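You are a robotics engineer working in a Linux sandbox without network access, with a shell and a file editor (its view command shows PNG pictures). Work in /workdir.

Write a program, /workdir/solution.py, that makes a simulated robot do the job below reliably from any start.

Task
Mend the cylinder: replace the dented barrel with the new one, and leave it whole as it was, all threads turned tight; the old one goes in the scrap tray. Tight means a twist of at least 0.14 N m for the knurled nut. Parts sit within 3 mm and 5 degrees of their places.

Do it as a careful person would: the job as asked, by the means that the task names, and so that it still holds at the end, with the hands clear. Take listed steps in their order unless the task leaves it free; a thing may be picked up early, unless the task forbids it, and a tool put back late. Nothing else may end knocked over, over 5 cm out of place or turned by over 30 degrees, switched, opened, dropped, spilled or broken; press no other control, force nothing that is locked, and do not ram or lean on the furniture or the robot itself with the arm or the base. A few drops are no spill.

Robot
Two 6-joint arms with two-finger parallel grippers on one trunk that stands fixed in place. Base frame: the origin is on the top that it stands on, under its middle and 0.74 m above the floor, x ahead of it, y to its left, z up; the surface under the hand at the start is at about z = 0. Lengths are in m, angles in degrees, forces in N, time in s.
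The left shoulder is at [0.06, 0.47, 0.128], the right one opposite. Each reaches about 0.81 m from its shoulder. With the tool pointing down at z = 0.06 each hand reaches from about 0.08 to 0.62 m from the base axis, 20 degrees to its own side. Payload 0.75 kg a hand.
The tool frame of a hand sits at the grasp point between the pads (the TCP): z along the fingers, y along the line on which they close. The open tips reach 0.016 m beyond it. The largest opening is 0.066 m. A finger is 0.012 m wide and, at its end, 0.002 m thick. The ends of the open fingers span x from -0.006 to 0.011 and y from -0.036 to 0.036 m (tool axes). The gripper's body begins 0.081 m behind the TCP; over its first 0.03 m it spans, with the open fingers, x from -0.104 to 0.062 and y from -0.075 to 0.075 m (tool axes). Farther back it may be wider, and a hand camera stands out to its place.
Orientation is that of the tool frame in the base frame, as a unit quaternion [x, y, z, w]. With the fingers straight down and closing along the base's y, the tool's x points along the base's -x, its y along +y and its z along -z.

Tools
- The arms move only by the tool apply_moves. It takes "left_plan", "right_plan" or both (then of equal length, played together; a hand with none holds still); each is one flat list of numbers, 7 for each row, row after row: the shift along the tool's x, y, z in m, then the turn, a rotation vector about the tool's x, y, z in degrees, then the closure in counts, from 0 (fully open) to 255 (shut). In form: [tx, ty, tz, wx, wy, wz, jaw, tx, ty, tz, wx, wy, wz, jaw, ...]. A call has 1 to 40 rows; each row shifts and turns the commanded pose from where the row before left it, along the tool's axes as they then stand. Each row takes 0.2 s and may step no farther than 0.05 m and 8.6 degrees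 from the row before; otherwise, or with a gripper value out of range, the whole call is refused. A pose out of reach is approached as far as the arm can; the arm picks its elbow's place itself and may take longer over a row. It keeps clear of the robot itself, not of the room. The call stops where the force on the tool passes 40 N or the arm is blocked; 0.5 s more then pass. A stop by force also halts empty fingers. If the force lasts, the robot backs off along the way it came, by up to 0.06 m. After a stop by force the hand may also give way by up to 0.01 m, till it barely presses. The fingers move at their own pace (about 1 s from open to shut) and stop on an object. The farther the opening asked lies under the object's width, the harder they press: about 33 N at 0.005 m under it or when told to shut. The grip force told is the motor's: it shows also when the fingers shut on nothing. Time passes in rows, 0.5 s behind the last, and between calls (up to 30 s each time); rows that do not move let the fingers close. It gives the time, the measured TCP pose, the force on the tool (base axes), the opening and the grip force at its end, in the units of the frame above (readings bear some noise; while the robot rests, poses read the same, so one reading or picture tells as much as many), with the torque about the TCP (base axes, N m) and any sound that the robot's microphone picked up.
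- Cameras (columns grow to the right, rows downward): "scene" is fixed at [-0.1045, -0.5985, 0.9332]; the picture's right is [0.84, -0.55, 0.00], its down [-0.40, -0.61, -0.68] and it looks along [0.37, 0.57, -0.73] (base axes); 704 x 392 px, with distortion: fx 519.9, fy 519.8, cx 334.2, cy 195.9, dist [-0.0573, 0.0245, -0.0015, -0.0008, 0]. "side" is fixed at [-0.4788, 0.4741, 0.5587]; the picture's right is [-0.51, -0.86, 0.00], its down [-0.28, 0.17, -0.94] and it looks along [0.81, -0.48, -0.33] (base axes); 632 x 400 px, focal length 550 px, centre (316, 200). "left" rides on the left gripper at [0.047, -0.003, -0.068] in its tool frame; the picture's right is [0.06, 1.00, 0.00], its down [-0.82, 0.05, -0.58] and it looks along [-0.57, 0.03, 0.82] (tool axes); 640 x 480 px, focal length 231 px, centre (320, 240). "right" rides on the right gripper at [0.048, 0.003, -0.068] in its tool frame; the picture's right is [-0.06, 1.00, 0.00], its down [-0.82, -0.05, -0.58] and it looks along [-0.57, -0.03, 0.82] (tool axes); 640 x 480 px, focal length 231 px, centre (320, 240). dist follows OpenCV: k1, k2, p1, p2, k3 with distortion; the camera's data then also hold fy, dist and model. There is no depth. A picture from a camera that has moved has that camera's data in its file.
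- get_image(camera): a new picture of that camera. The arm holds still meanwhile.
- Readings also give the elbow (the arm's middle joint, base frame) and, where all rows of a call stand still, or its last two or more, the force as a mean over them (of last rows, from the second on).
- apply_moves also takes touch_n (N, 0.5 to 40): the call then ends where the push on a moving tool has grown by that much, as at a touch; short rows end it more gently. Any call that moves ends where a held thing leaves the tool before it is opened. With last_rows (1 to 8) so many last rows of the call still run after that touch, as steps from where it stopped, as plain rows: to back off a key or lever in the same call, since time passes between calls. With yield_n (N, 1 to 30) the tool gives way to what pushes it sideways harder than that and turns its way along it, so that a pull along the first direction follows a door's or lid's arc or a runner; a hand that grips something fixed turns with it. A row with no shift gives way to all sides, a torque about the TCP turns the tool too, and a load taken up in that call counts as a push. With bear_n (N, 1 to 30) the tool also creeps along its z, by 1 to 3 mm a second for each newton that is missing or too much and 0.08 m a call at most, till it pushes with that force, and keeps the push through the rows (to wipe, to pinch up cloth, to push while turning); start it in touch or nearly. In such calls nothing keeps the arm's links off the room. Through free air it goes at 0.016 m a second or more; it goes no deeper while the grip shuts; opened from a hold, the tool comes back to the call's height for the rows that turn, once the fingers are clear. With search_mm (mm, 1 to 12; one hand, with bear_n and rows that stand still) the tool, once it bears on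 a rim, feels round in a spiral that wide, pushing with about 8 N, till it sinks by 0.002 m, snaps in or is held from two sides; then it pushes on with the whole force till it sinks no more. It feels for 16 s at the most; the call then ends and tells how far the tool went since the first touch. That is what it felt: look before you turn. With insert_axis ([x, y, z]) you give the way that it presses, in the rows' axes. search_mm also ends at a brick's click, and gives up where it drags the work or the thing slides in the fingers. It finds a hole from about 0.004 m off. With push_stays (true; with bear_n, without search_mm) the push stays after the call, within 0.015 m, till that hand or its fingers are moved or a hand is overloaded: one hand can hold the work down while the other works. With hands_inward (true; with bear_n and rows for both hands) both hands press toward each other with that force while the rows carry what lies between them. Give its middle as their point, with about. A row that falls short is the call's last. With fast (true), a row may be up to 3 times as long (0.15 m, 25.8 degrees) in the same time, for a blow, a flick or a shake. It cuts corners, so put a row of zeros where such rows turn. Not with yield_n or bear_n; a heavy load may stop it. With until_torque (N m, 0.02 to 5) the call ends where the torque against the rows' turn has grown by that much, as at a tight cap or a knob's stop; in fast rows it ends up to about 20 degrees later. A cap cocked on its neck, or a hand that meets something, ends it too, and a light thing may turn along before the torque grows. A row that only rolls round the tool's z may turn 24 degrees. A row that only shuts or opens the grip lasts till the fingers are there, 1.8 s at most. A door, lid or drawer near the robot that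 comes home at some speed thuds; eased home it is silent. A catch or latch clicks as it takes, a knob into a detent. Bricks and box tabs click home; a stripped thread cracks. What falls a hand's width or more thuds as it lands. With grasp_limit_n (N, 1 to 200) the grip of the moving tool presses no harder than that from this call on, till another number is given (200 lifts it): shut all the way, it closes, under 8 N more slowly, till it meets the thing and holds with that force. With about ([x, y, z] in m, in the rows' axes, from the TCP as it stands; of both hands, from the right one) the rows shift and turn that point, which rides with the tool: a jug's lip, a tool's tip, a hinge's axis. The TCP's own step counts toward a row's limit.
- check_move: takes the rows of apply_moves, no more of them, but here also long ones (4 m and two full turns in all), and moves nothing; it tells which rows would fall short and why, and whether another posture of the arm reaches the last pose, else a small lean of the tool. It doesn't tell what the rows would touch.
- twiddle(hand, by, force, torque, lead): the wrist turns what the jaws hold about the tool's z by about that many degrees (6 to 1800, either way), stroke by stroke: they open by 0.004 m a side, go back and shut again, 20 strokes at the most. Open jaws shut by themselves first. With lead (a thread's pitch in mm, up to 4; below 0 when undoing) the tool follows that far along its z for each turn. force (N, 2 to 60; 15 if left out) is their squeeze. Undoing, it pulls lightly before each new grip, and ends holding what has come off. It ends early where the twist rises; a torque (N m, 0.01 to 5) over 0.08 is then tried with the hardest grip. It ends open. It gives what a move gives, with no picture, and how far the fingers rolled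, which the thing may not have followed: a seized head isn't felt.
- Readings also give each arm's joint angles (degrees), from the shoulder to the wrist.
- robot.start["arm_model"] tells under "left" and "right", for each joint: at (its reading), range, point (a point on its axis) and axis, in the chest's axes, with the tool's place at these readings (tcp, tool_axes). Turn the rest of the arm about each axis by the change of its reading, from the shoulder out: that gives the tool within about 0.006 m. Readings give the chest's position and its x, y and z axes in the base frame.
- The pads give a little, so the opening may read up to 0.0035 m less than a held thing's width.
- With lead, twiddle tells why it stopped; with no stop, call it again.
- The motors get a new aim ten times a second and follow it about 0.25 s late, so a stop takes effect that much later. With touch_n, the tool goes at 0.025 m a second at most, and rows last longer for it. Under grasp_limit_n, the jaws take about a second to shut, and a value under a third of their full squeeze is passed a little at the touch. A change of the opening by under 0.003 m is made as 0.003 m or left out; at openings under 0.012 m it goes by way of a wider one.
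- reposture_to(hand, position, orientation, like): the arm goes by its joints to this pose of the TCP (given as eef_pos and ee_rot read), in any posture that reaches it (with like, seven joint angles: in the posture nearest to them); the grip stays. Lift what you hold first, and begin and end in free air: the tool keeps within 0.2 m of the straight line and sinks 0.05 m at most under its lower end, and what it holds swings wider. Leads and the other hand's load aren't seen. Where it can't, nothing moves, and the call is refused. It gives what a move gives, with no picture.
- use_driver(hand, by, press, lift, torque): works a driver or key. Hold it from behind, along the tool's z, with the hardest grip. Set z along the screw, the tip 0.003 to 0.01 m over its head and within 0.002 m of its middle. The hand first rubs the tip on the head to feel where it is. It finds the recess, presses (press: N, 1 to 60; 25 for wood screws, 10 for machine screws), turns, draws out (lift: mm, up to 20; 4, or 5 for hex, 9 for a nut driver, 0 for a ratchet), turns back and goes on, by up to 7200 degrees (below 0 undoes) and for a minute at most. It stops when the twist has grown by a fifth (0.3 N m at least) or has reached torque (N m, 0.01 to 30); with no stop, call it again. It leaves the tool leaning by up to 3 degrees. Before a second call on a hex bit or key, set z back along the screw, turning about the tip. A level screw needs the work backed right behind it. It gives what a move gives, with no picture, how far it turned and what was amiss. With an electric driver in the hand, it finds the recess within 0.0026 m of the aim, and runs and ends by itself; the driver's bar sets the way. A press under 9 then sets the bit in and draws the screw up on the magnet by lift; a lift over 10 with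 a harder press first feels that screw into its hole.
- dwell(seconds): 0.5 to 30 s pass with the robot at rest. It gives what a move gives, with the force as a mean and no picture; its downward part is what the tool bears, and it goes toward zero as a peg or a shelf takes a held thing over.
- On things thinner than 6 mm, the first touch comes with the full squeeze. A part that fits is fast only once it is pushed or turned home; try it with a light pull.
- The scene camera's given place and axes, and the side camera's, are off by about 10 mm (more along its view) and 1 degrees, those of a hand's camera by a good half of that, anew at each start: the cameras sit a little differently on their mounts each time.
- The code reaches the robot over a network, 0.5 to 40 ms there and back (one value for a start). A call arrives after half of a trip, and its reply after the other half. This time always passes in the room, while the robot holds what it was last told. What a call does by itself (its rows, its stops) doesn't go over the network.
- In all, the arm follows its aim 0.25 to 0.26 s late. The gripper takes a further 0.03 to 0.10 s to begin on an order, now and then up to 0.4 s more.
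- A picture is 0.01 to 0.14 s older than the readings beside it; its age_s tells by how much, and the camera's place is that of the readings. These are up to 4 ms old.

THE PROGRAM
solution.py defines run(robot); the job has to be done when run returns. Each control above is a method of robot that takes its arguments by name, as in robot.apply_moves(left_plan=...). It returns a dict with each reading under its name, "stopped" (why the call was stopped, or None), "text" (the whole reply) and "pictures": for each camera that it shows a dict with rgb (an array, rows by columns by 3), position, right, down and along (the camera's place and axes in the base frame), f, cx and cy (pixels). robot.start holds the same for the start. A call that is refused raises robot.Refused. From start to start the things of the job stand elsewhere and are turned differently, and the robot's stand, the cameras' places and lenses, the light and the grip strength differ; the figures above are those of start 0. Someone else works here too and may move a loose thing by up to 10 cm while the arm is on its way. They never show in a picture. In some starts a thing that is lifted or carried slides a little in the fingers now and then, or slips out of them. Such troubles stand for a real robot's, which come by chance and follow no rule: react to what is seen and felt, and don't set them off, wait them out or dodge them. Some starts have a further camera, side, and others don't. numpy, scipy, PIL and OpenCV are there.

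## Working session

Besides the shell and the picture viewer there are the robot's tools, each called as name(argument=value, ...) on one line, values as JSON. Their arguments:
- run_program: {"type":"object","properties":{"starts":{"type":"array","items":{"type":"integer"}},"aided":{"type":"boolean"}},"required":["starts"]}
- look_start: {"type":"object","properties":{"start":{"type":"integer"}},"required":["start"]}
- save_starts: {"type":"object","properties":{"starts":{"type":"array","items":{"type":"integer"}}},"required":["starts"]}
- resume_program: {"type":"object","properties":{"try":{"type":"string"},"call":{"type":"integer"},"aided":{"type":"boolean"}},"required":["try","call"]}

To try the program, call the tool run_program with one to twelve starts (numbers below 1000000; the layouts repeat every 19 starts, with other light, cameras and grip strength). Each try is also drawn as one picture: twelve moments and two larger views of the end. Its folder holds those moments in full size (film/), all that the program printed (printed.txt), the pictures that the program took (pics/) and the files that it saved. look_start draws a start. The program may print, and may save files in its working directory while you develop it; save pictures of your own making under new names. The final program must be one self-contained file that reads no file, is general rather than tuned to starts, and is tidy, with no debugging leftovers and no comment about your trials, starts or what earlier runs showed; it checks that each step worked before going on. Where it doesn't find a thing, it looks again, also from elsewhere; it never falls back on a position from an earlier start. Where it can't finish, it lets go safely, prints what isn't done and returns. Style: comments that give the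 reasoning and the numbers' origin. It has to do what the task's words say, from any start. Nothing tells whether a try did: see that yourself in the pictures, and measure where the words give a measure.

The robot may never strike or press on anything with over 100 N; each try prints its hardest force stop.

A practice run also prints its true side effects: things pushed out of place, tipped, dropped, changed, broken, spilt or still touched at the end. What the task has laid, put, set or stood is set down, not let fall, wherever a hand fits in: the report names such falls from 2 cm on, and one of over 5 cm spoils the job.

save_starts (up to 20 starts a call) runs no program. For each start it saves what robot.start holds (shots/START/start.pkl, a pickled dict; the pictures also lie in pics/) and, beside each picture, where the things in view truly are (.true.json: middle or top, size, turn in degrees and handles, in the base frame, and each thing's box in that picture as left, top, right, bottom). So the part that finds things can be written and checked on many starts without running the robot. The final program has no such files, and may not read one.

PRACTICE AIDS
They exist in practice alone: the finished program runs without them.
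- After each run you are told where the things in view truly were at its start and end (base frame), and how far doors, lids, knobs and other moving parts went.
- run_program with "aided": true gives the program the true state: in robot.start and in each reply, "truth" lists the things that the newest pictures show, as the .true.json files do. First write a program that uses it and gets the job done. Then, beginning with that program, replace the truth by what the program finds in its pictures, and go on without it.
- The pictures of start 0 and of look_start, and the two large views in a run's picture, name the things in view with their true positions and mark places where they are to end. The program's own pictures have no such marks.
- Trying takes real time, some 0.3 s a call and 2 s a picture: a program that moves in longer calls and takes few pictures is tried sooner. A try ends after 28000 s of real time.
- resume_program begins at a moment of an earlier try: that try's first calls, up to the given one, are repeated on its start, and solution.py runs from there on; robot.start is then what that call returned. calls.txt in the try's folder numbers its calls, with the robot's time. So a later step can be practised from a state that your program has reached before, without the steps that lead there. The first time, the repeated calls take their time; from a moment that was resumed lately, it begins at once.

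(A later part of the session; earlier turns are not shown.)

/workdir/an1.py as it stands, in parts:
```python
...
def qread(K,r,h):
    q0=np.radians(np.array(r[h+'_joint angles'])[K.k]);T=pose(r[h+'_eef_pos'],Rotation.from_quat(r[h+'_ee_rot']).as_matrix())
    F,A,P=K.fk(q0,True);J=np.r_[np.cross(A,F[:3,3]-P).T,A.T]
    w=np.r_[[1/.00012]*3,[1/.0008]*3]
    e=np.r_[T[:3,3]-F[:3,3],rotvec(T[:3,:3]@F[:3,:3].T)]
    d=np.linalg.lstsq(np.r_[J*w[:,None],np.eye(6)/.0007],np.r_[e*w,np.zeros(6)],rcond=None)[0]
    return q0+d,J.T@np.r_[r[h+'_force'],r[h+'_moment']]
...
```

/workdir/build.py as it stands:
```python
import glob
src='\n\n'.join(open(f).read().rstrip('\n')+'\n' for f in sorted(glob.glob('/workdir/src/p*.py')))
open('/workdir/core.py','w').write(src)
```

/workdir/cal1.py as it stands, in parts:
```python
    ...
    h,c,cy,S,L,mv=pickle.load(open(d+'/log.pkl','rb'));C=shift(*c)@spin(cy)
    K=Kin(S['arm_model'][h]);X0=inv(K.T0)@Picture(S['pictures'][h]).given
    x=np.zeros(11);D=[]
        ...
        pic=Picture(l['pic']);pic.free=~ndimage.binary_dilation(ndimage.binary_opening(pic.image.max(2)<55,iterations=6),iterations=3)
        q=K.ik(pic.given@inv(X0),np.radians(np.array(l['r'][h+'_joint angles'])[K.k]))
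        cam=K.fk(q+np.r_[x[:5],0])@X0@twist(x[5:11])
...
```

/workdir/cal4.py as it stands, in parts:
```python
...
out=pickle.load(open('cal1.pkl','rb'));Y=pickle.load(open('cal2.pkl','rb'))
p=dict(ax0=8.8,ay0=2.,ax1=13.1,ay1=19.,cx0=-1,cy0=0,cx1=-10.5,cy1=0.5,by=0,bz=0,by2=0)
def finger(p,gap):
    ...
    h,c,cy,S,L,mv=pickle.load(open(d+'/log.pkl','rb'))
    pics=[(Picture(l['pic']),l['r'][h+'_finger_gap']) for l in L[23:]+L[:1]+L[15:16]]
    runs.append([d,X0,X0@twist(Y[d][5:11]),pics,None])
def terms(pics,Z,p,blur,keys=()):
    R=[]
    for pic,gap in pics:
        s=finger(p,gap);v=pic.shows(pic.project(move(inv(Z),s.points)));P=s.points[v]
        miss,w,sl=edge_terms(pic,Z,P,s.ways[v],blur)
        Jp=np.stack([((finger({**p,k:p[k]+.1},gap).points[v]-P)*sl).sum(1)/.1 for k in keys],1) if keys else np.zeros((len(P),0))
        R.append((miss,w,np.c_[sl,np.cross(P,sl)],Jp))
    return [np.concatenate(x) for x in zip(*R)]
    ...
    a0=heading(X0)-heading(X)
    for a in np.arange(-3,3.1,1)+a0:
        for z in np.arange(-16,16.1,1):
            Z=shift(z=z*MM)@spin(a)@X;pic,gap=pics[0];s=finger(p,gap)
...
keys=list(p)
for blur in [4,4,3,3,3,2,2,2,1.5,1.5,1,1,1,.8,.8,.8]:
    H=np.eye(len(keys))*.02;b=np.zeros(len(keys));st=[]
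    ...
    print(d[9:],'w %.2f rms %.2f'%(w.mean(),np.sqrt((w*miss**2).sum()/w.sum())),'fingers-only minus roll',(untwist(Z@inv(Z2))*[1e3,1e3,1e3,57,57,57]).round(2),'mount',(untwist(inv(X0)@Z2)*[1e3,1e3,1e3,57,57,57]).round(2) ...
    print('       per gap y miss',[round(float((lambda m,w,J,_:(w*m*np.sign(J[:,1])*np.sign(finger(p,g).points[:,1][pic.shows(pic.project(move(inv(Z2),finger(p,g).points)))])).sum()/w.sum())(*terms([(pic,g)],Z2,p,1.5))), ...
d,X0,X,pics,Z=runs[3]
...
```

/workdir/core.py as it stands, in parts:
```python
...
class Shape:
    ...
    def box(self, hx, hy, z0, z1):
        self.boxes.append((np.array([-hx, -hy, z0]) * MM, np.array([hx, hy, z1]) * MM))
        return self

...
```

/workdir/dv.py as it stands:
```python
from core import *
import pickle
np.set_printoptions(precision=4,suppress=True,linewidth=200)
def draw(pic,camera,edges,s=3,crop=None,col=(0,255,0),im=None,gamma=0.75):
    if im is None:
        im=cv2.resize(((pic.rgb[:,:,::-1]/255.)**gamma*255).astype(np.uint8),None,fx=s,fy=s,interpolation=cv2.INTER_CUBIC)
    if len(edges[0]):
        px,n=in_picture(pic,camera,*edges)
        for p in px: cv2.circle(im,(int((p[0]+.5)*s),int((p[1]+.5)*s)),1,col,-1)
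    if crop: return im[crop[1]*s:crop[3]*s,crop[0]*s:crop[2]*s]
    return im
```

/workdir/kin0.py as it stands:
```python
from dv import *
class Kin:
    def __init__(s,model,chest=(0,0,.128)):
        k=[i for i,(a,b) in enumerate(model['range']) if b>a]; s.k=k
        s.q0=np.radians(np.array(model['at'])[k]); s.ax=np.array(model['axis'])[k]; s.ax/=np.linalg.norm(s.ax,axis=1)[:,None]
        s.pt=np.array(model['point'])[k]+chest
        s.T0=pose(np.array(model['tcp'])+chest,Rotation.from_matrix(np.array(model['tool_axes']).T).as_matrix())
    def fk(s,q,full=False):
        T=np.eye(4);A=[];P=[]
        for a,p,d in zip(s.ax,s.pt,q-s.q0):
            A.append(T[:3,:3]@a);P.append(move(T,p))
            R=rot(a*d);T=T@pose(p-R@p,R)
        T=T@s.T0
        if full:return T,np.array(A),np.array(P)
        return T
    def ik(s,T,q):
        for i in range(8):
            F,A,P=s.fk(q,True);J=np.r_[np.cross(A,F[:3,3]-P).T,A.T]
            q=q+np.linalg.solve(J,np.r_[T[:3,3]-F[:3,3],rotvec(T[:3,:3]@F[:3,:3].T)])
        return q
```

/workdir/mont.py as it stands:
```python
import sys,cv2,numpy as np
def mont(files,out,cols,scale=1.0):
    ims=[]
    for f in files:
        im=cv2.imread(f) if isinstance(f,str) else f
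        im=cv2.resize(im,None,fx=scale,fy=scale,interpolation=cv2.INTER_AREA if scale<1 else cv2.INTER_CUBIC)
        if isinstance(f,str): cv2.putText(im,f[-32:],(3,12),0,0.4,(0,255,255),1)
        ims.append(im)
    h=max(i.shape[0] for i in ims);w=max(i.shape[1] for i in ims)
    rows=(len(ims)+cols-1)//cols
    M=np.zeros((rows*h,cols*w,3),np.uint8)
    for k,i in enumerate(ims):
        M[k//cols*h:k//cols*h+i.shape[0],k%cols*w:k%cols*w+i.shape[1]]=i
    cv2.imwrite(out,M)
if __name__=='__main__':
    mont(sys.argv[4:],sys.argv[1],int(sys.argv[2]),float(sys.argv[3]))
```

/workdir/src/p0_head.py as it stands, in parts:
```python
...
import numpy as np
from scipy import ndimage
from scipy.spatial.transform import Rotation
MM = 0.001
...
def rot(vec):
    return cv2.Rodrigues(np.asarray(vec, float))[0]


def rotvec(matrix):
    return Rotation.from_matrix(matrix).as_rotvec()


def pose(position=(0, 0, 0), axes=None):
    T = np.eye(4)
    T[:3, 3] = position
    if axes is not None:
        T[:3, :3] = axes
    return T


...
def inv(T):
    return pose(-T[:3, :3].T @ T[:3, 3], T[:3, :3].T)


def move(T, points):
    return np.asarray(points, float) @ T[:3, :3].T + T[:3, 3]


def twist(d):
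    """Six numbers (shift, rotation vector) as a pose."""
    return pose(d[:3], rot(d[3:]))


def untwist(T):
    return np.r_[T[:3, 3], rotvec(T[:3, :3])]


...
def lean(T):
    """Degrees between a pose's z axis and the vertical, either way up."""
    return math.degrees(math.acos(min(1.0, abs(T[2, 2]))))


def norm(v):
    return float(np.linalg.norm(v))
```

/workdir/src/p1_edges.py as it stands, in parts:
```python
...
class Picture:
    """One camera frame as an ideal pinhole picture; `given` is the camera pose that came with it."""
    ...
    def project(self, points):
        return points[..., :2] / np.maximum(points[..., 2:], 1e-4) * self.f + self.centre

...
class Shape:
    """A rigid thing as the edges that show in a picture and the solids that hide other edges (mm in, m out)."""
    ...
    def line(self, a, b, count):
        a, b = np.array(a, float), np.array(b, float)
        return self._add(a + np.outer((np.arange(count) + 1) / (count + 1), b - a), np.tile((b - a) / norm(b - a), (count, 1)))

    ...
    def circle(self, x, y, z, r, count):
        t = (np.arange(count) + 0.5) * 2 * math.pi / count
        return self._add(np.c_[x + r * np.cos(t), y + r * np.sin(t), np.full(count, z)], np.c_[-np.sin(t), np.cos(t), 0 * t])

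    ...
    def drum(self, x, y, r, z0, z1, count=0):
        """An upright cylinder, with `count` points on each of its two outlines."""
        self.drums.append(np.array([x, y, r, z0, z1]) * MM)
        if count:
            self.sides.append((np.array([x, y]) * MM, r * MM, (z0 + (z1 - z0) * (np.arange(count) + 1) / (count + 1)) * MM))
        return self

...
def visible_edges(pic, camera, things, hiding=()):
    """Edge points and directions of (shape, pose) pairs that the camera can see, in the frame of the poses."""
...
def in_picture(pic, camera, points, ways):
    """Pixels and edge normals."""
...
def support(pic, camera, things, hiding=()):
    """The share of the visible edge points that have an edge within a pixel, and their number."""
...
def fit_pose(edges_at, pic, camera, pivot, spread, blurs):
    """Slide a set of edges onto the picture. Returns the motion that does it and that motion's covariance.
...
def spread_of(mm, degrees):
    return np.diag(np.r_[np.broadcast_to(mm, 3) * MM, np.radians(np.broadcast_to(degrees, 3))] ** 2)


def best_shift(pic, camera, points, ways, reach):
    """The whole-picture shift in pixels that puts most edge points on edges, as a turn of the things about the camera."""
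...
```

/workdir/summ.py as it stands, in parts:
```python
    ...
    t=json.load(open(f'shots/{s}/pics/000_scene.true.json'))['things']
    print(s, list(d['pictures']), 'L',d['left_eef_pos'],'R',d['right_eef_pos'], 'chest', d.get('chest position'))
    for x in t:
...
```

View /workdir/v/a.png

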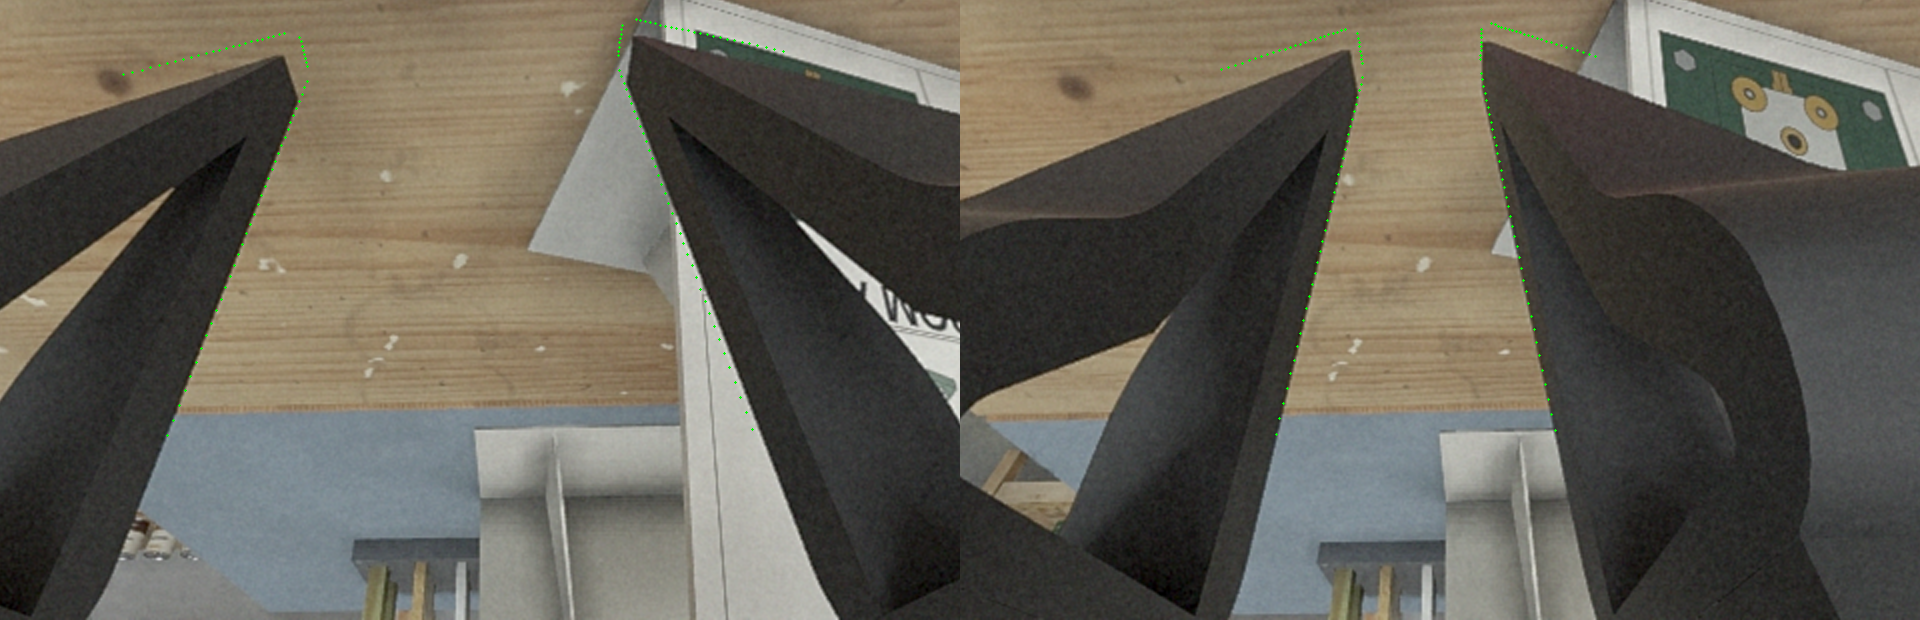

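```bash
cd /workdir; python3 - <<'E'
s=open('cal4.py').read()
s=s.replace("p=dict(ax0=8.8,ay0=2.,ax1=13.1,ay1=19.,cx0=-1,cy0=0,cx1=-10.5,cy1=0.5,by=0,bz=0,by2=0)","p={'ax0': 8.82, 'ay0': 1.47, 'ax1': 14.76, 'ay1': 14.77, 'cx0': -0.84, 'cy0': -0.23, 'cx1': -24.18, 'cy1': 6.22, 'by': 0.19, 'bz': 0.34, 'by2': -0.01}")
s=s.replace("np.arange(-16,16.1,1)","np.arange(-24,24.1,1)").replace("np.arange(-3,3.1,1)","np.arange(-3,3.1,.5)").replace("[4,4,3,3,3,2,2,2,","[2,2,2,")
s=s[:s.index("    print('       per gap")]
s+='''
    for sub in ([0],[0,4],[0,2,4]):
        Z3=Z2
        for blur in(1,1,.8,.8,.8):
            miss,w,J,_=terms([pics[i] for i in sub],Z3,p,blur);H=J.T@(J*w[:,None]);e=np.linalg.solve(H,J.T@(w*miss));Z3=inv(twist(e))@Z3
        print('          ',sub,(untwist(Z2@inv(Z3))*[1e3,1e3,1e3,57,57,57]).round(2),end='')
    print()
print(np.sqrt(np.diag(np.linalg.inv(H)))*.3*[1e3,1e3,1e3,57,57,57])
'''
open('cal4.py','w').write(s)
E
python3 cal4.py
```

```text
{'ax0': 8.36, 'ay0': 2.21, 'ax1': 14.35, 'ay1': 15.35, 'cx0': -1.65, 'cy0': -0.03, 'cx1': -24.66, 'cy1': 6.39, 'by': 0.13, 'bz': 0.2, 'by2': 0.02}
start0 w 0.79 rms 0.17 fingers-only minus roll [ 0.43 -0.15 -0.93  0.08  0.08 -0.04] mount [-5.73 -1.81  0.69  0.15  0.19 -0.48]
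           [0] [ 0.05  0.03 -0.06  0.04  0.04  0.04]           [0, 4] [-0.01 -0.02 -0.05 -0.01 -0.02 -0.03]           [0, 2, 4] [-0.03 -0.01  0.01 -0.01 -0.05 -0.01]
start1 w 0.79 rms 0.19 fingers-only minus roll [-0.12  0.32  0.17  0.18 -0.04  0.54] mount [ 4.97 -0.82 -1.09  0.    0.3  -0.42]
           [0] [-0.04  0.04  0.11  0.03  0.03  0.05]           [0, 4] [-0.05 -0.03  0.09 -0.02 -0.03 -0.04]           [0, 2, 4] [-0.04 -0.02  0.07 -0.   -0.05 -0.  ]
start13 w 0.78 rms 0.20 fingers-only minus roll [-0.07  0.52 -0.05  0.12  0.08  0.71] mount [ 2.82  3.66  7.82 -0.08 -0.2  -0.32]
           [0] [ 0.01  0.03 -0.04  0.01  0.03  0.02]           [0, 4] [-0.01 -0.01 -0.02 -0.02 -0.02 -0.01]           [0, 2, 4] [-0.01 -0.01 -0.02  0.   -0.02  0.02]
start17 w 0.78 rms 0.18 fingers-only minus roll [-0.45 -0.2   1.01 -0.12  0.02 -0.13] mount [ 5.22  0.51  3.56 -0.35 -0.43 -0.22]
           [0] [ 0.05 -0.   -0.04  0.01  0.03 -0.01]           [0, 4] [ 0.01  0.01 -0.06 -0.01 -0.01 -0.01]           [0, 2, 4] [-0.01 -0.   -0.01 -0.02 -0.02 -0.02]
start2 w 0.79 rms 0.16 fingers-only minus roll [ 0.1  -0.27 -0.26  0.04  0.03 -0.3 ] mount [-1.28  2.13  2.7   0.81  0.31  0.02]
           [0] [ 0.02  0.03 -0.03  0.03  0.05  0.03]           [0, 4] [-0.   -0.01  0.   -0.   -0.02 -0.02]           [0, 2, 4] [-0.01 -0.01  0.01  0.   -0.05 -0.  ]
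start23 w 0.78 rms 0.18 fingers-only minus roll [ 0.31 -0.67 -0.32 -0.11  0.   -1.11] mount [ 6.16 -2.1   3.68  0.78 -0.3  -0.17]
           [0] [ 0.03 -0.   -0.03 -0.02  0.06 -0.  ]           [0, 4] [-0.01  0.01 -0.02  0.01 -0.01  0.02]           [0, 2, 4] [ 0.01  0.02 -0.07  0.   -0.03  0.  ]
start4 w 0.77 rms 0.19 fingers-only minus roll [ 0.79 -0.15 -1.96 -0.21  0.04 -0.11] mount [-0.16  4.12 -7.95  0.26  0.41  0.11]
           [0] [ 0.06 -0.   -0.08 -0.03  0.01  0.01]           [0, 4] [ 0.04  0.02 -0.11  0.02 -0.02  0.04]           [0, 2, 4] [-0.01  0.02 -0.01  0.   -0.03  0.02]
start8 w 0.78 rms 0.16 fingers-only minus roll [-0.2  -0.3   0.45 -0.11 -0.07 -0.45] mount [ 2.55 -1.69 -8.74 -0.56  0.36 -0.03]
           [0] [ 0.03  0.01 -0.04 -0.01  0.05  0.  ]           [0, 4] [-0.    0.02 -0.04  0.01 -0.01  0.02]           [0, 2, 4] [-0.03  0.    0.02  0.   -0.04 -0.  ]
[0.0228 0.0125 0.0505 0.0291 0.0508 0.034 ]
```

```bash
cd /workdir
cat > src/p2_shapes.py <<'E'
# ---------------------------------------------------------------- the cylinder's parts
# Sizes in mm, measured in close-up pictures. Each part has its origin in the middle of its seating face.

CORNERS = [(-23, -23), (23, 23), (-23, 23), (23, -23)]   # tie rods, in crosswise order
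BARREL_SEAT, COVER_SEAT, NUT_SEAT, ROD_TOP = 70, 140, 160, 170


def stand_shape():
    s = Shape().outline(49.8, 74.8, 7, 22).outline(50, 75, 0.5, 22).box(50, 75, 0, 7.5)
    s.outline(39.7, 43, 45.4, 12).box(40, 43, 8, 45.6).outline(30, 30, 46, 10).box(30, 30, 46, BARREL_SEAT)
    for x, y in CORNERS:
        s.circle(math.copysign(34, x), math.copysign(61, y), 12.7, 6.5, 12)
        s.drum(x, y, 2.6, BARREL_SEAT, NUT_SEAT, 12)
    return s


STAND = stand_shape()
NUT = (Shape().circle(0, 0, 20, 10.83, 28).circle(0, 0, 20, 3.15, 12).circle(0, 0, 8, 10.83, 24)
       .drum(0, 0, 10.83, 8, 20, 3).drum(0, 0, 6.45, 0, 8, 2))
COVER = (Shape().outline(29.9, 29.9, 0, 14).outline(29.9, 29.9, 20, 14).box(30, 30, 0, 20)
         .circle(0, 0, 22, 7.9, 20).circle(0, 0, 22, 4.4, 14))
OLD_BARREL = Shape().drum(0, 0, 26.7, 0, 70).circle(0, 0, 10.8, 27, 30).circle(0, 0, 28.4, 27, 30)


def finger_shape(gap):
    """The fingers' three straight outline edges in the tool frame."""
    s = Shape()
    for side in (-1, 1):
        for a, b, count in (((8.36, 2.21, 15), (14.35, 15.35, -15), 24), ((8, 0.13, 16.2), (-0.3, 0, 15.8), 8),
                            ((-1.65, 0, 15), (-24.66, 6.39, -48), 36)):
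            s.line(*[(x, side * (y + gap / 2 / MM), z) for x, y, z in (a, b)], count)
    return s


FINGER_OUTLINE = np.array([(8.4, 0, 16), (8.4, 2.2, 16), (15, 16, -17), (27.5, 25, -45), (27.5, 48, -45), (0, 48, -62),
                           (-27, 7, -56), (-1.6, 0, 16)]) * MM
E
cat > src/p3_hand.py <<'E'
# ---------------------------------------------------------------- one arm

OPEN, SHUT = 0, 255
TIP = 16 * MM                                             # the fingertips lie this far beyond the TCP
FLIP = pose(axes=np.diag([-1.0, 1.0, -1.0]))              # fingers down, camera on the robot's side
SLACK = np.radians([0.1, 1.0, 0.3, 0.15, 0.15, 0.1])      # half the dead band of each joint, from step tests
LOCAL_ERROR = spread_of(0.7, 0.15)                        # what joint offsets leave unexplained


class Trouble(Exception):
    """A step did not work out."""


def jaw_for(gap):
    return float(np.clip((0.066 - gap) / 0.066 * 243, OPEN, SHUT))


class Hand:
    """An arm with its camera. Poses are the hand's true ones, as far as the pictures have shown them.

    The motors' readings are off by a shifted base, an offset in each joint and a small rest that changes from
    place to place; a Kalman filter learns all three from pictures of the cylinder.
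    """

    def __init__(self, robot, name):
        self.robot, self.name = robot, name
        start = robot.start
        model = start["arm_model"][name]
        chest = pose(start["chest position"], np.array(start["chest axes"]).T)
        self.live = [k for k, (low, high) in enumerate(model["range"]) if high > low]
        self.limits = np.radians(np.array(model["range"])[self.live])
        self.rest = np.radians(np.array(model["at"])[self.live])
        self.axes = np.array(model["axis"])[self.live] @ chest[:3, :3].T
        self.axes /= np.linalg.norm(self.axes, axis=1, keepdims=True)
        self.pivots = move(chest, np.array(model["point"])[self.live])
        self.rest_pose = chest @ pose(model["tcp"], Rotation.from_matrix(np.array(model["tool_axes"]).T).as_matrix())
        self.shoulder = self.pivots[1]
        self.given_mount = inv(self.rest_pose) @ Picture(start["pictures"][name]).given
        self.mount = self.given_mount
        self.errors = np.zeros(18)
        self.doubt = linalg.block_diag(spread_of([20, 20, 6], [0.3, 0.3, 2]), np.eye(6) * math.radians(2.5) ** 2, LOCAL_ERROR)
        self.q, self.jaw, self.reply = self.rest.copy(), OPEN, start
        self.gap = start[name + "_finger_gap"]
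        self.aim, self.middle = self.rest.copy(), np.zeros(6)

    # -- kinematics

    def forward(self, q):
        """The pose that the motors would read, and its Jacobian."""
        T, J = np.eye(4), np.zeros((6, 6))
        for k in range(6):
            J[:3, k], J[3:, k] = move(T, self.pivots[k]), T[:3, :3] @ self.axes[k]
            R = rot(self.axes[k] * (q[k] - self.rest[k]))
            T = T @ pose(self.pivots[k] - R @ self.pivots[k], R)
        T = T @ self.rest_pose
        J[:3] = np.cross(J[3:].T, T[:3, 3] - J[:3].T).T
        return T, J

    def inverse(self, T, q, hold_shoulder=False):
        """Joint angles near q for a pose, and by how much they miss it (m; a degree counts as 0.5 mm)."""
        q, weight = q.copy(), np.array([1, 1, 1, 0.03, 0.03, 0.03])
        for _ in range(40):
            F, J = self.forward(q)
            miss = weight * np.r_[T[:3, 3] - F[:3, 3], rotvec(T[:3, :3] @ F[:3, :3].T)]
            J = J * weight[:, None] * [1, not hold_shoulder, 1, 1, 1, 1]
            step = np.linalg.solve(J.T @ J + 1e-7 * np.eye(6), J.T @ miss)
            q = np.clip(q + step * min(1.0, 0.4 / max(abs(step).max(), 1e-9)), *self.limits.T)
            if abs(step).max() < 1e-5:
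                break
        return q, norm(miss)

    def tool_at(self, q, errors):
        return twist(errors[:6]) @ self.forward(q + errors[6:12])[0] @ twist(errors[12:])

    @property
    def tool(self):
        return self.tool_at(self.q, self.errors)

    @property
    def camera(self):
        return self.tool @ self.mount

    def joints_for(self, T, near, hold_shoulder=False):
        e = self.errors
        q, miss = self.inverse(inv(twist(e[:6])) @ T @ inv(twist(e[12:])), near + e[6:12], hold_shoulder)
        return q - e[6:12], miss

    def slope(self):
        """How the tool's pose, in its own axes, changes with each of the 18 errors."""
        back = inv(self.tool)
        return np.array([untwist(back @ self.tool_at(self.q, self.errors + d)) for d in 1e-5 * np.eye(18)]).T / 1e-5

    # -- readings

    def read(self, reply):
        """Take the joint angles from a reply, refined by its TCP position, which has more digits."""
        self.reply, self.gap = reply, reply[self.name + "_finger_gap"]
        q = np.radians(np.array(reply[self.name + "_joint angles"])[self.live])
        F, J = self.forward(q)
        turn = Rotation.from_quat(reply[self.name + "_ee_rot"]).as_matrix()
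        weight = 1 / np.array([0.12 * MM] * 3 + [0.0008] * 3)
        miss = np.r_[reply[self.name + "_eef_pos"] - F[:3, 3], rotvec(turn @ F[:3, :3].T)]
        q = q + np.linalg.lstsq(np.r_[J * weight[:, None], np.eye(6) / 0.0007], np.r_[miss * weight, np.zeros(6)], rcond=None)[0]
        # The local error fades with the way travelled (over about 0.1 m), and a little with every move.
        keep = 0.93 * math.exp(-norm((q - self.q) * [4, 4, 4, 2, 2, 0.7]))
        fade = np.r_[np.ones(12), np.full(6, keep)]
        self.errors, self.doubt = self.errors * fade, self.doubt * np.outer(fade, fade)
        self.doubt[12:, 12:] += (1 - keep ** 2) * LOCAL_ERROR
        self.q = q
        return reply

    def picture(self):
        pic = Picture(self.robot.get_image(camera=self.name)["pictures"][self.name])
        self.q = self.inverse(pic.given @ inv(self.given_mount), self.q)[0]
        return pic

    def mask_fingers(self, pic):
        mask = np.zeros(pic.free.shape, np.uint8)
        for side in (-1, 1):
            outline = (FINGER_OUTLINE + [0, self.gap / 2, 0]) * [1, side, 1]
            cv2.fillPoly(mask, [np.rint(pic.project(move(inv(self.mount), outline))).astype(np.int32)], 1)
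        pic.free = cv2.dilate(mask, np.ones((7, 7), np.uint8)) == 0
        return pic

    def view(self):
        return self.mask_fingers(self.picture())

    def find_mount(self, pic):
        """Find where the camera truly sits on the hand, from the outline of the open fingers. Returns the fit's quality."""
        fingers = finger_shape(self.gap)
        outward = np.where(fingers.points[:, 1] > 0, 1.0, -1.0)[:, None]
        grey = cv2.GaussianBlur(np.log(pic.image.mean(2) + 20), (0, 0), 1.5)
        best, span = np.zeros(3), 18 * MM
        for step in (2 * MM, 0.7 * MM):
            axis = np.arange(-span, span + 1e-9, step)
            grid = best + np.stack(np.meshgrid(axis, axis, axis), -1).reshape(-1, 3)
            local = move(inv(self.given_mount), fingers.points[::2] - grid[:, None])
            pixels = pic.project(local)
            across = in_picture(pic, self.given_mount, fingers.points, fingers.ways)[1] * outward
            inner, outer = [ndimage.map_coordinates(grey, np.moveaxis(pixels + d * across[::2], -1, 0)[::-1], order=0, mode="nearest")
                            for d in (2.5 * step / MM, -2.5 * step / MM)]
            sign = np.sign((across * (pic.project(move(inv(self.given_mount), outward * [0, self.gap / 2 + 0.008, 0] + [0.004, 0, -0.005]))
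                                      - pic.project(move(inv(self.given_mount), fingers.points)))).sum(1))[::2]
            best, span = grid[np.clip((outer - inner) * sign, -0.5, 0.5).sum(1).argmax()], 2.8 * MM
        camera = pose(best) @ self.given_mount
        M, _ = fit_pose(lambda M: (move(M, fingers.points), fingers.ways @ M[:3, :3].T), pic, camera, camera,
                        spread_of(4, 1), [4, 3, 3, 2, 2, 1.5, 1, 1, 0.8, 0.8])
        return inv(M) @ camera, support(pic, camera, [(fingers, M)])[0]

    def locate(self, pic, things, hiding=(), tries=8):
        """Correct the hand's pose from a picture of things that stand fixed. Returns whether they were recognised."""
        tool, camera, slope = self.tool, self.camera, self.slope()
        spread = slope @ self.doubt @ slope.T
        dice, best = np.random.default_rng(0), (0.0, None, None)
        for attempt in range(tries):
            wide = spread + (spread_of(1.5, 0.4) if attempt else spread_of(0.2, 0.05))
            first = tool @ twist(dice.multivariate_normal(np.zeros(6), wide) * (attempt > 1)) @ inv(tool)

            def edges_at(M):
                # The things move against the hand, while what the hand holds stays.
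                return visible_edges(pic, camera, [(shape, M @ first @ T) for shape, T in things], hiding)

            points, ways = edges_at(np.eye(4))
            if len(points) < 40:
                continue
            reach = 3 * pic.f * math.sqrt(np.trace(wide[3:, 3:]) / 3 + np.trace(wide[:3, :3]) / 3 / 0.15 ** 2)
            if reach > 5:
                first = best_shift(pic, camera, points, ways, min(round(reach), 40)) @ first
            M, _ = fit_pose(edges_at, pic, camera, tool, 4 * wide, [3, 3, 2, 2, 1.5, 1.5, 1, 1] if reach > 5 else [2, 1.5, 1.5, 1, 1])
            score = support(pic, camera, [(shape, M @ first @ T) for shape, T in things], hiding)[0]
            best = max(best, (score, attempt, M @ first))
            if score > 0.75:
                break
        self.score = best[0]
        if best[0] < 0.6:
            return False
        first, weak = best[2], spread_of(5, 2)
        M, noise = fit_pose(edges_at, pic, camera, tool, weak, [1, 0.8, 0.8])
        seen = untwist(inv(tool) @ inv(M @ first) @ tool)
        gain = self.doubt @ slope.T @ np.linalg.inv(spread + noise + spread_of(0.05, 0.02))
        # Large corrections are not linear, so the update is repeated about its own result.
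        before = self.errors
        for _ in range(3):
            self.errors = before + gain @ (untwist(inv(self.tool) @ tool @ twist(seen)) + slope @ (self.errors - before))
        self.doubt = self.doubt - gain @ slope @ self.doubt
        self.doubt = (self.doubt + self.doubt.T) / 2
        return True

    # -- moving

    def call(self, rows, **options):
        plan = [float(x) for row in rows for x in row]
        return self.read(self.robot.apply_moves(**{self.name + "_plan": plan}, **options))

    def forget_aim(self):
        """After a call that has set the motors' aim itself, take it to lie where the hand is."""
        self.aim, self.middle = self.q.copy(), np.zeros(6)

    def follow(self, path, rest=1, **options):
        """Go through these joint angles, one row each, leading every joint by its dead band. Returns why it stopped."""
        for begin in range(0, len(path), 40 - rest):
            rows, q, at = [], self.q, self.forward(self.aim)[0]
            lead = np.clip(self.aim - q - self.middle, -SLACK, SLACK)
            start, travel = q, np.zeros(6)
            for goal in path[begin:begin + 40 - rest]:
                step = goal - q
                lead = np.where(abs(step) > 3e-4, np.sign(step) * SLACK, lead)
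                travel = np.where(step * travel >= 0, travel + step, step)
                q, self.aim = goal, goal + self.middle + lead
                to = self.forward(self.aim)[0]
                d = untwist(inv(at) @ to)
                rows.append([*d[:3], *np.degrees(d[3:]), self.jaw])
                at = to
            stopped = self.call(rows + [[0] * 6 + [self.jaw]] * rest, **options)["stopped"]
            if stopped:
                self.forget_aim()
                return stopped
            # A joint that has moved trails by its whole dead band, which shows where the band's middle lies.
            lag = self.aim - self.q
            moved = (abs(travel) > 0.004) & (abs(self.q - start) > 0.003)
            self.middle = np.where(moved, self.middle + 0.7 * (lag - lead - self.middle), self.middle)
            self.middle = np.clip(self.middle, lag - 1.5 * SLACK, lag + 1.5 * SLACK)
        return None

    def line_to(self, T, step=0.025):
        """Joint angles along the straight line to T, where a turn about the fingers goes the way the wrist allows."""
        now, path = self.tool, []
        last, miss = self.joints_for(T, self.guess_joints(T))
        if miss > 3 * MM:
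            raise Trouble(f"the {self.name} hand cannot reach {np.round(T[:3, 3], 3)}")
        if abs(last[1] - self.q[1]) < math.radians(0.4) and norm(T[:3, 3] - now[:3, 3]) < 4 * MM:
            # The shoulder sticks most, so small corrections are left to the other joints at the cost of a slight lean.
            last = self.joints_for(T, np.r_[last[0], self.q[1], last[2:]], hold_shoulder=True)[0]
        turn = abs(last - self.q)
        count = math.ceil(max(norm(T[:3, 3] - now[:3, 3]) / step, (turn[0] + turn[3:].sum()) / math.radians(5.5), 1e-6))
        for share in np.arange(1, count) / count:
            q = self.q + share * (last - self.q)
            between = self.tool_at(q, self.errors)
            between[:3, 3] = now[:3, 3] + share * (T[:3, 3] - now[:3, 3])
            path.append(self.joints_for(between, q)[0])
        return path + [last]

    def guess_joints(self, T):
        """A first guess for the inverse kinematics: elbow up, waist towards T, wrist roll within its range."""
        q = np.radians([0, 5, 85, 0, 90, 0])
        for joint in (0, 5):
            F, J = self.forward(q)
            have, want = (F[:2, 3] - self.shoulder[:2], T[:2, 3] - self.shoulder[:2]) if joint == 0 else (F[:2, 1], T[:2, 1])
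            q[joint] = math.atan2(have[0] * want[1] - have[1] * want[0], have @ want) * np.sign(J[5, joint])
        return q

    def go(self, T, step=0.025, **options):
        return self.follow(self.line_to(T, step), **options)

    def miss(self, T):
        """How far the hand is from T: sideways and along its axis (m), and in angle (degrees)."""
        d = untwist(inv(T) @ self.tool)
        return norm(d[:2]), abs(d[2]), math.degrees(norm(d[3:]))

    def settle(self, T, within=0.5 * MM, along=1.5 * MM, degrees=0.8, tries=10):
        """Each move ends a few tenths of a millimetre off by chance, so repeat it till one ends near enough."""
        for _ in range(tries):
            if (np.array(self.miss(T)) < (within, along, degrees)).all():
                return True
            if self.go(T):
                break
        return False

    def set_jaw(self, jaw, **options):
        self.jaw = jaw
        self.call([[0] * 6 + [jaw]] * 2, **options)
E
sed -i 's/^from scipy import ndimage/from scipy import linalg, ndimage/' src/p0_head.py; python3 build.py
cat > t1.py <<'E'
from dv import *
import time
class R: pass
for s in range(19):
    r=R();r.start=pickle.load(open(f'shots/{s}/start.pkl','rb'));o=''
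    for n in('left','right'):
        h=Hand(r,n);t=time.time();X,sc=h.find_mount(Picture(r.start['pictures'][n]))
        o+=' %s %.2f %.2fs %s'%(n,sc,time.time()-t,(untwist(inv(h.given_mount)@X)*[1e3,1e3,1e3,57,57,57]).round(1))
    print(s,o)
E
python3 t1.py
```

```text
0  left 0.97 0.06s [-5.7 -1.8  0.7  0.1  0.2 -0.5] right 0.95 0.04s [-3.9  9.5 -1.1  0.3  0.  -0.3]
1  left 0.99 0.05s [ 4.7 -0.9 -1.3 -0.   0.4 -0.4] right 1.00 0.05s [ 2.8 -1.9 -9.7  0.1 -0.2 -0.5]
2  left 0.97 0.04s [-1.5  2.   2.9  0.7  0.3  0. ] right 0.99 0.04s [ 1.3 -1.1 -1.4 -0.5 -0.5  0.6]
3  left 0.98 0.05s [ -1.7  -0.3 -13.8  -0.5   0.2  -0. ] right 0.98 0.05s [-0.  -2.  -1.2 -0.2  0.3 -0.5]
4  left 0.99 0.05s [ 1.7 -0.9  1.2  0.3  0.2  0.4] right 0.95 0.05s [ 0.   4.1 -7.8  0.2  0.3  0.1]
5  left 0.97 0.05s [-0.4 -0.7 -4.1 -0.6  0.  -0.1] right 1.00 0.04s [ -1.8   5.3 -11.3   0.4  -0.2  -0.1]
6  left 0.90 0.05s [-0.3 -5.  15.  -0.2  0.5  0.1] right 1.00 0.05s [-1.9  6.1 -8.2 -0.2 -0.5  0. ]
7  left 0.96 0.04s [ -1.   -0.  -13.4  -0.2   0.3   0.4] right 0.99 0.04s [ 0.3  5.9  8.1 -0.5 -0.   0.4]
8  left 0.99 0.04s [-1.6 -6.9 -1.   0.5  0.5 -0.4] right 0.99 0.04s [ 2.7 -1.6 -8.8 -0.6  0.3 -0. ]
9  left 0.97 0.04s [ 0.5  5.7  4.7 -0.2  0.2  0.4] right 1.00 0.04s [-2.1 -0.4 12.9 -0.4 -0.8 -0.2]
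10  left 1.00 0.04s [ 0.6  1.7  2.4  0.3  0.4 -0.2] right 0.99 0.04s [ 6.   0.4 -7.9  0.3 -0.2  0.4]
11  left 1.00 0.04s [-3.4  1.7  0.6  0.2 -0.4  0.5] right 0.99 0.04s [ 0.   1.1 -5.7  0.  -0.1 -0.1]
12  left 0.97 0.04s [ 3.8 -1.2  7.4 -0.4 -0.4 -0.2] right 1.00 0.04s [ 0.8 -1.  12.3 -0.2 -0.2  0.1]
13  left 0.88 0.04s [ 2.7  3.6  7.8 -0.1 -0.2 -0.3] right 1.00 0.04s [ 0.7  1.1 -7.  -0.4 -0.2  0.9]
14  left 1.00 0.04s [ 1.7  8.5  4.9 -0.5  0.4  0.5] right 0.99 0.04s [ 0.1 -3.4 -5.9  0.1 -0.3  0.4]
15  left 1.00 0.04s [-3.6 -2.2 -0.5  0.4  0.1  0.2] right 1.00 0.04s [-3.1 -1.5 -6.5 -0.3 -0.6  0.5]
16  left 1.00 0.04s [ 0.8  3.9  6.6  0.3  0.8 -0.1] right 0.99 0.04s [-1.   7.4  3.9  0.2  0.1  0.5]
17  left 0.98 0.04s [-3.9 -0.2 10.6  0.  -0.  -0.6] right 0.99 0.04s [ 5.1  0.4  3.4 -0.3 -0.4 -0.2]
18  left 0.92 0.04s [-6.2 -1.2  8.5  0.1 -0.4 -0.3] right 0.99 0.04s [ 1.6  2.1 -4.4  0.   0.2  0.3]
```

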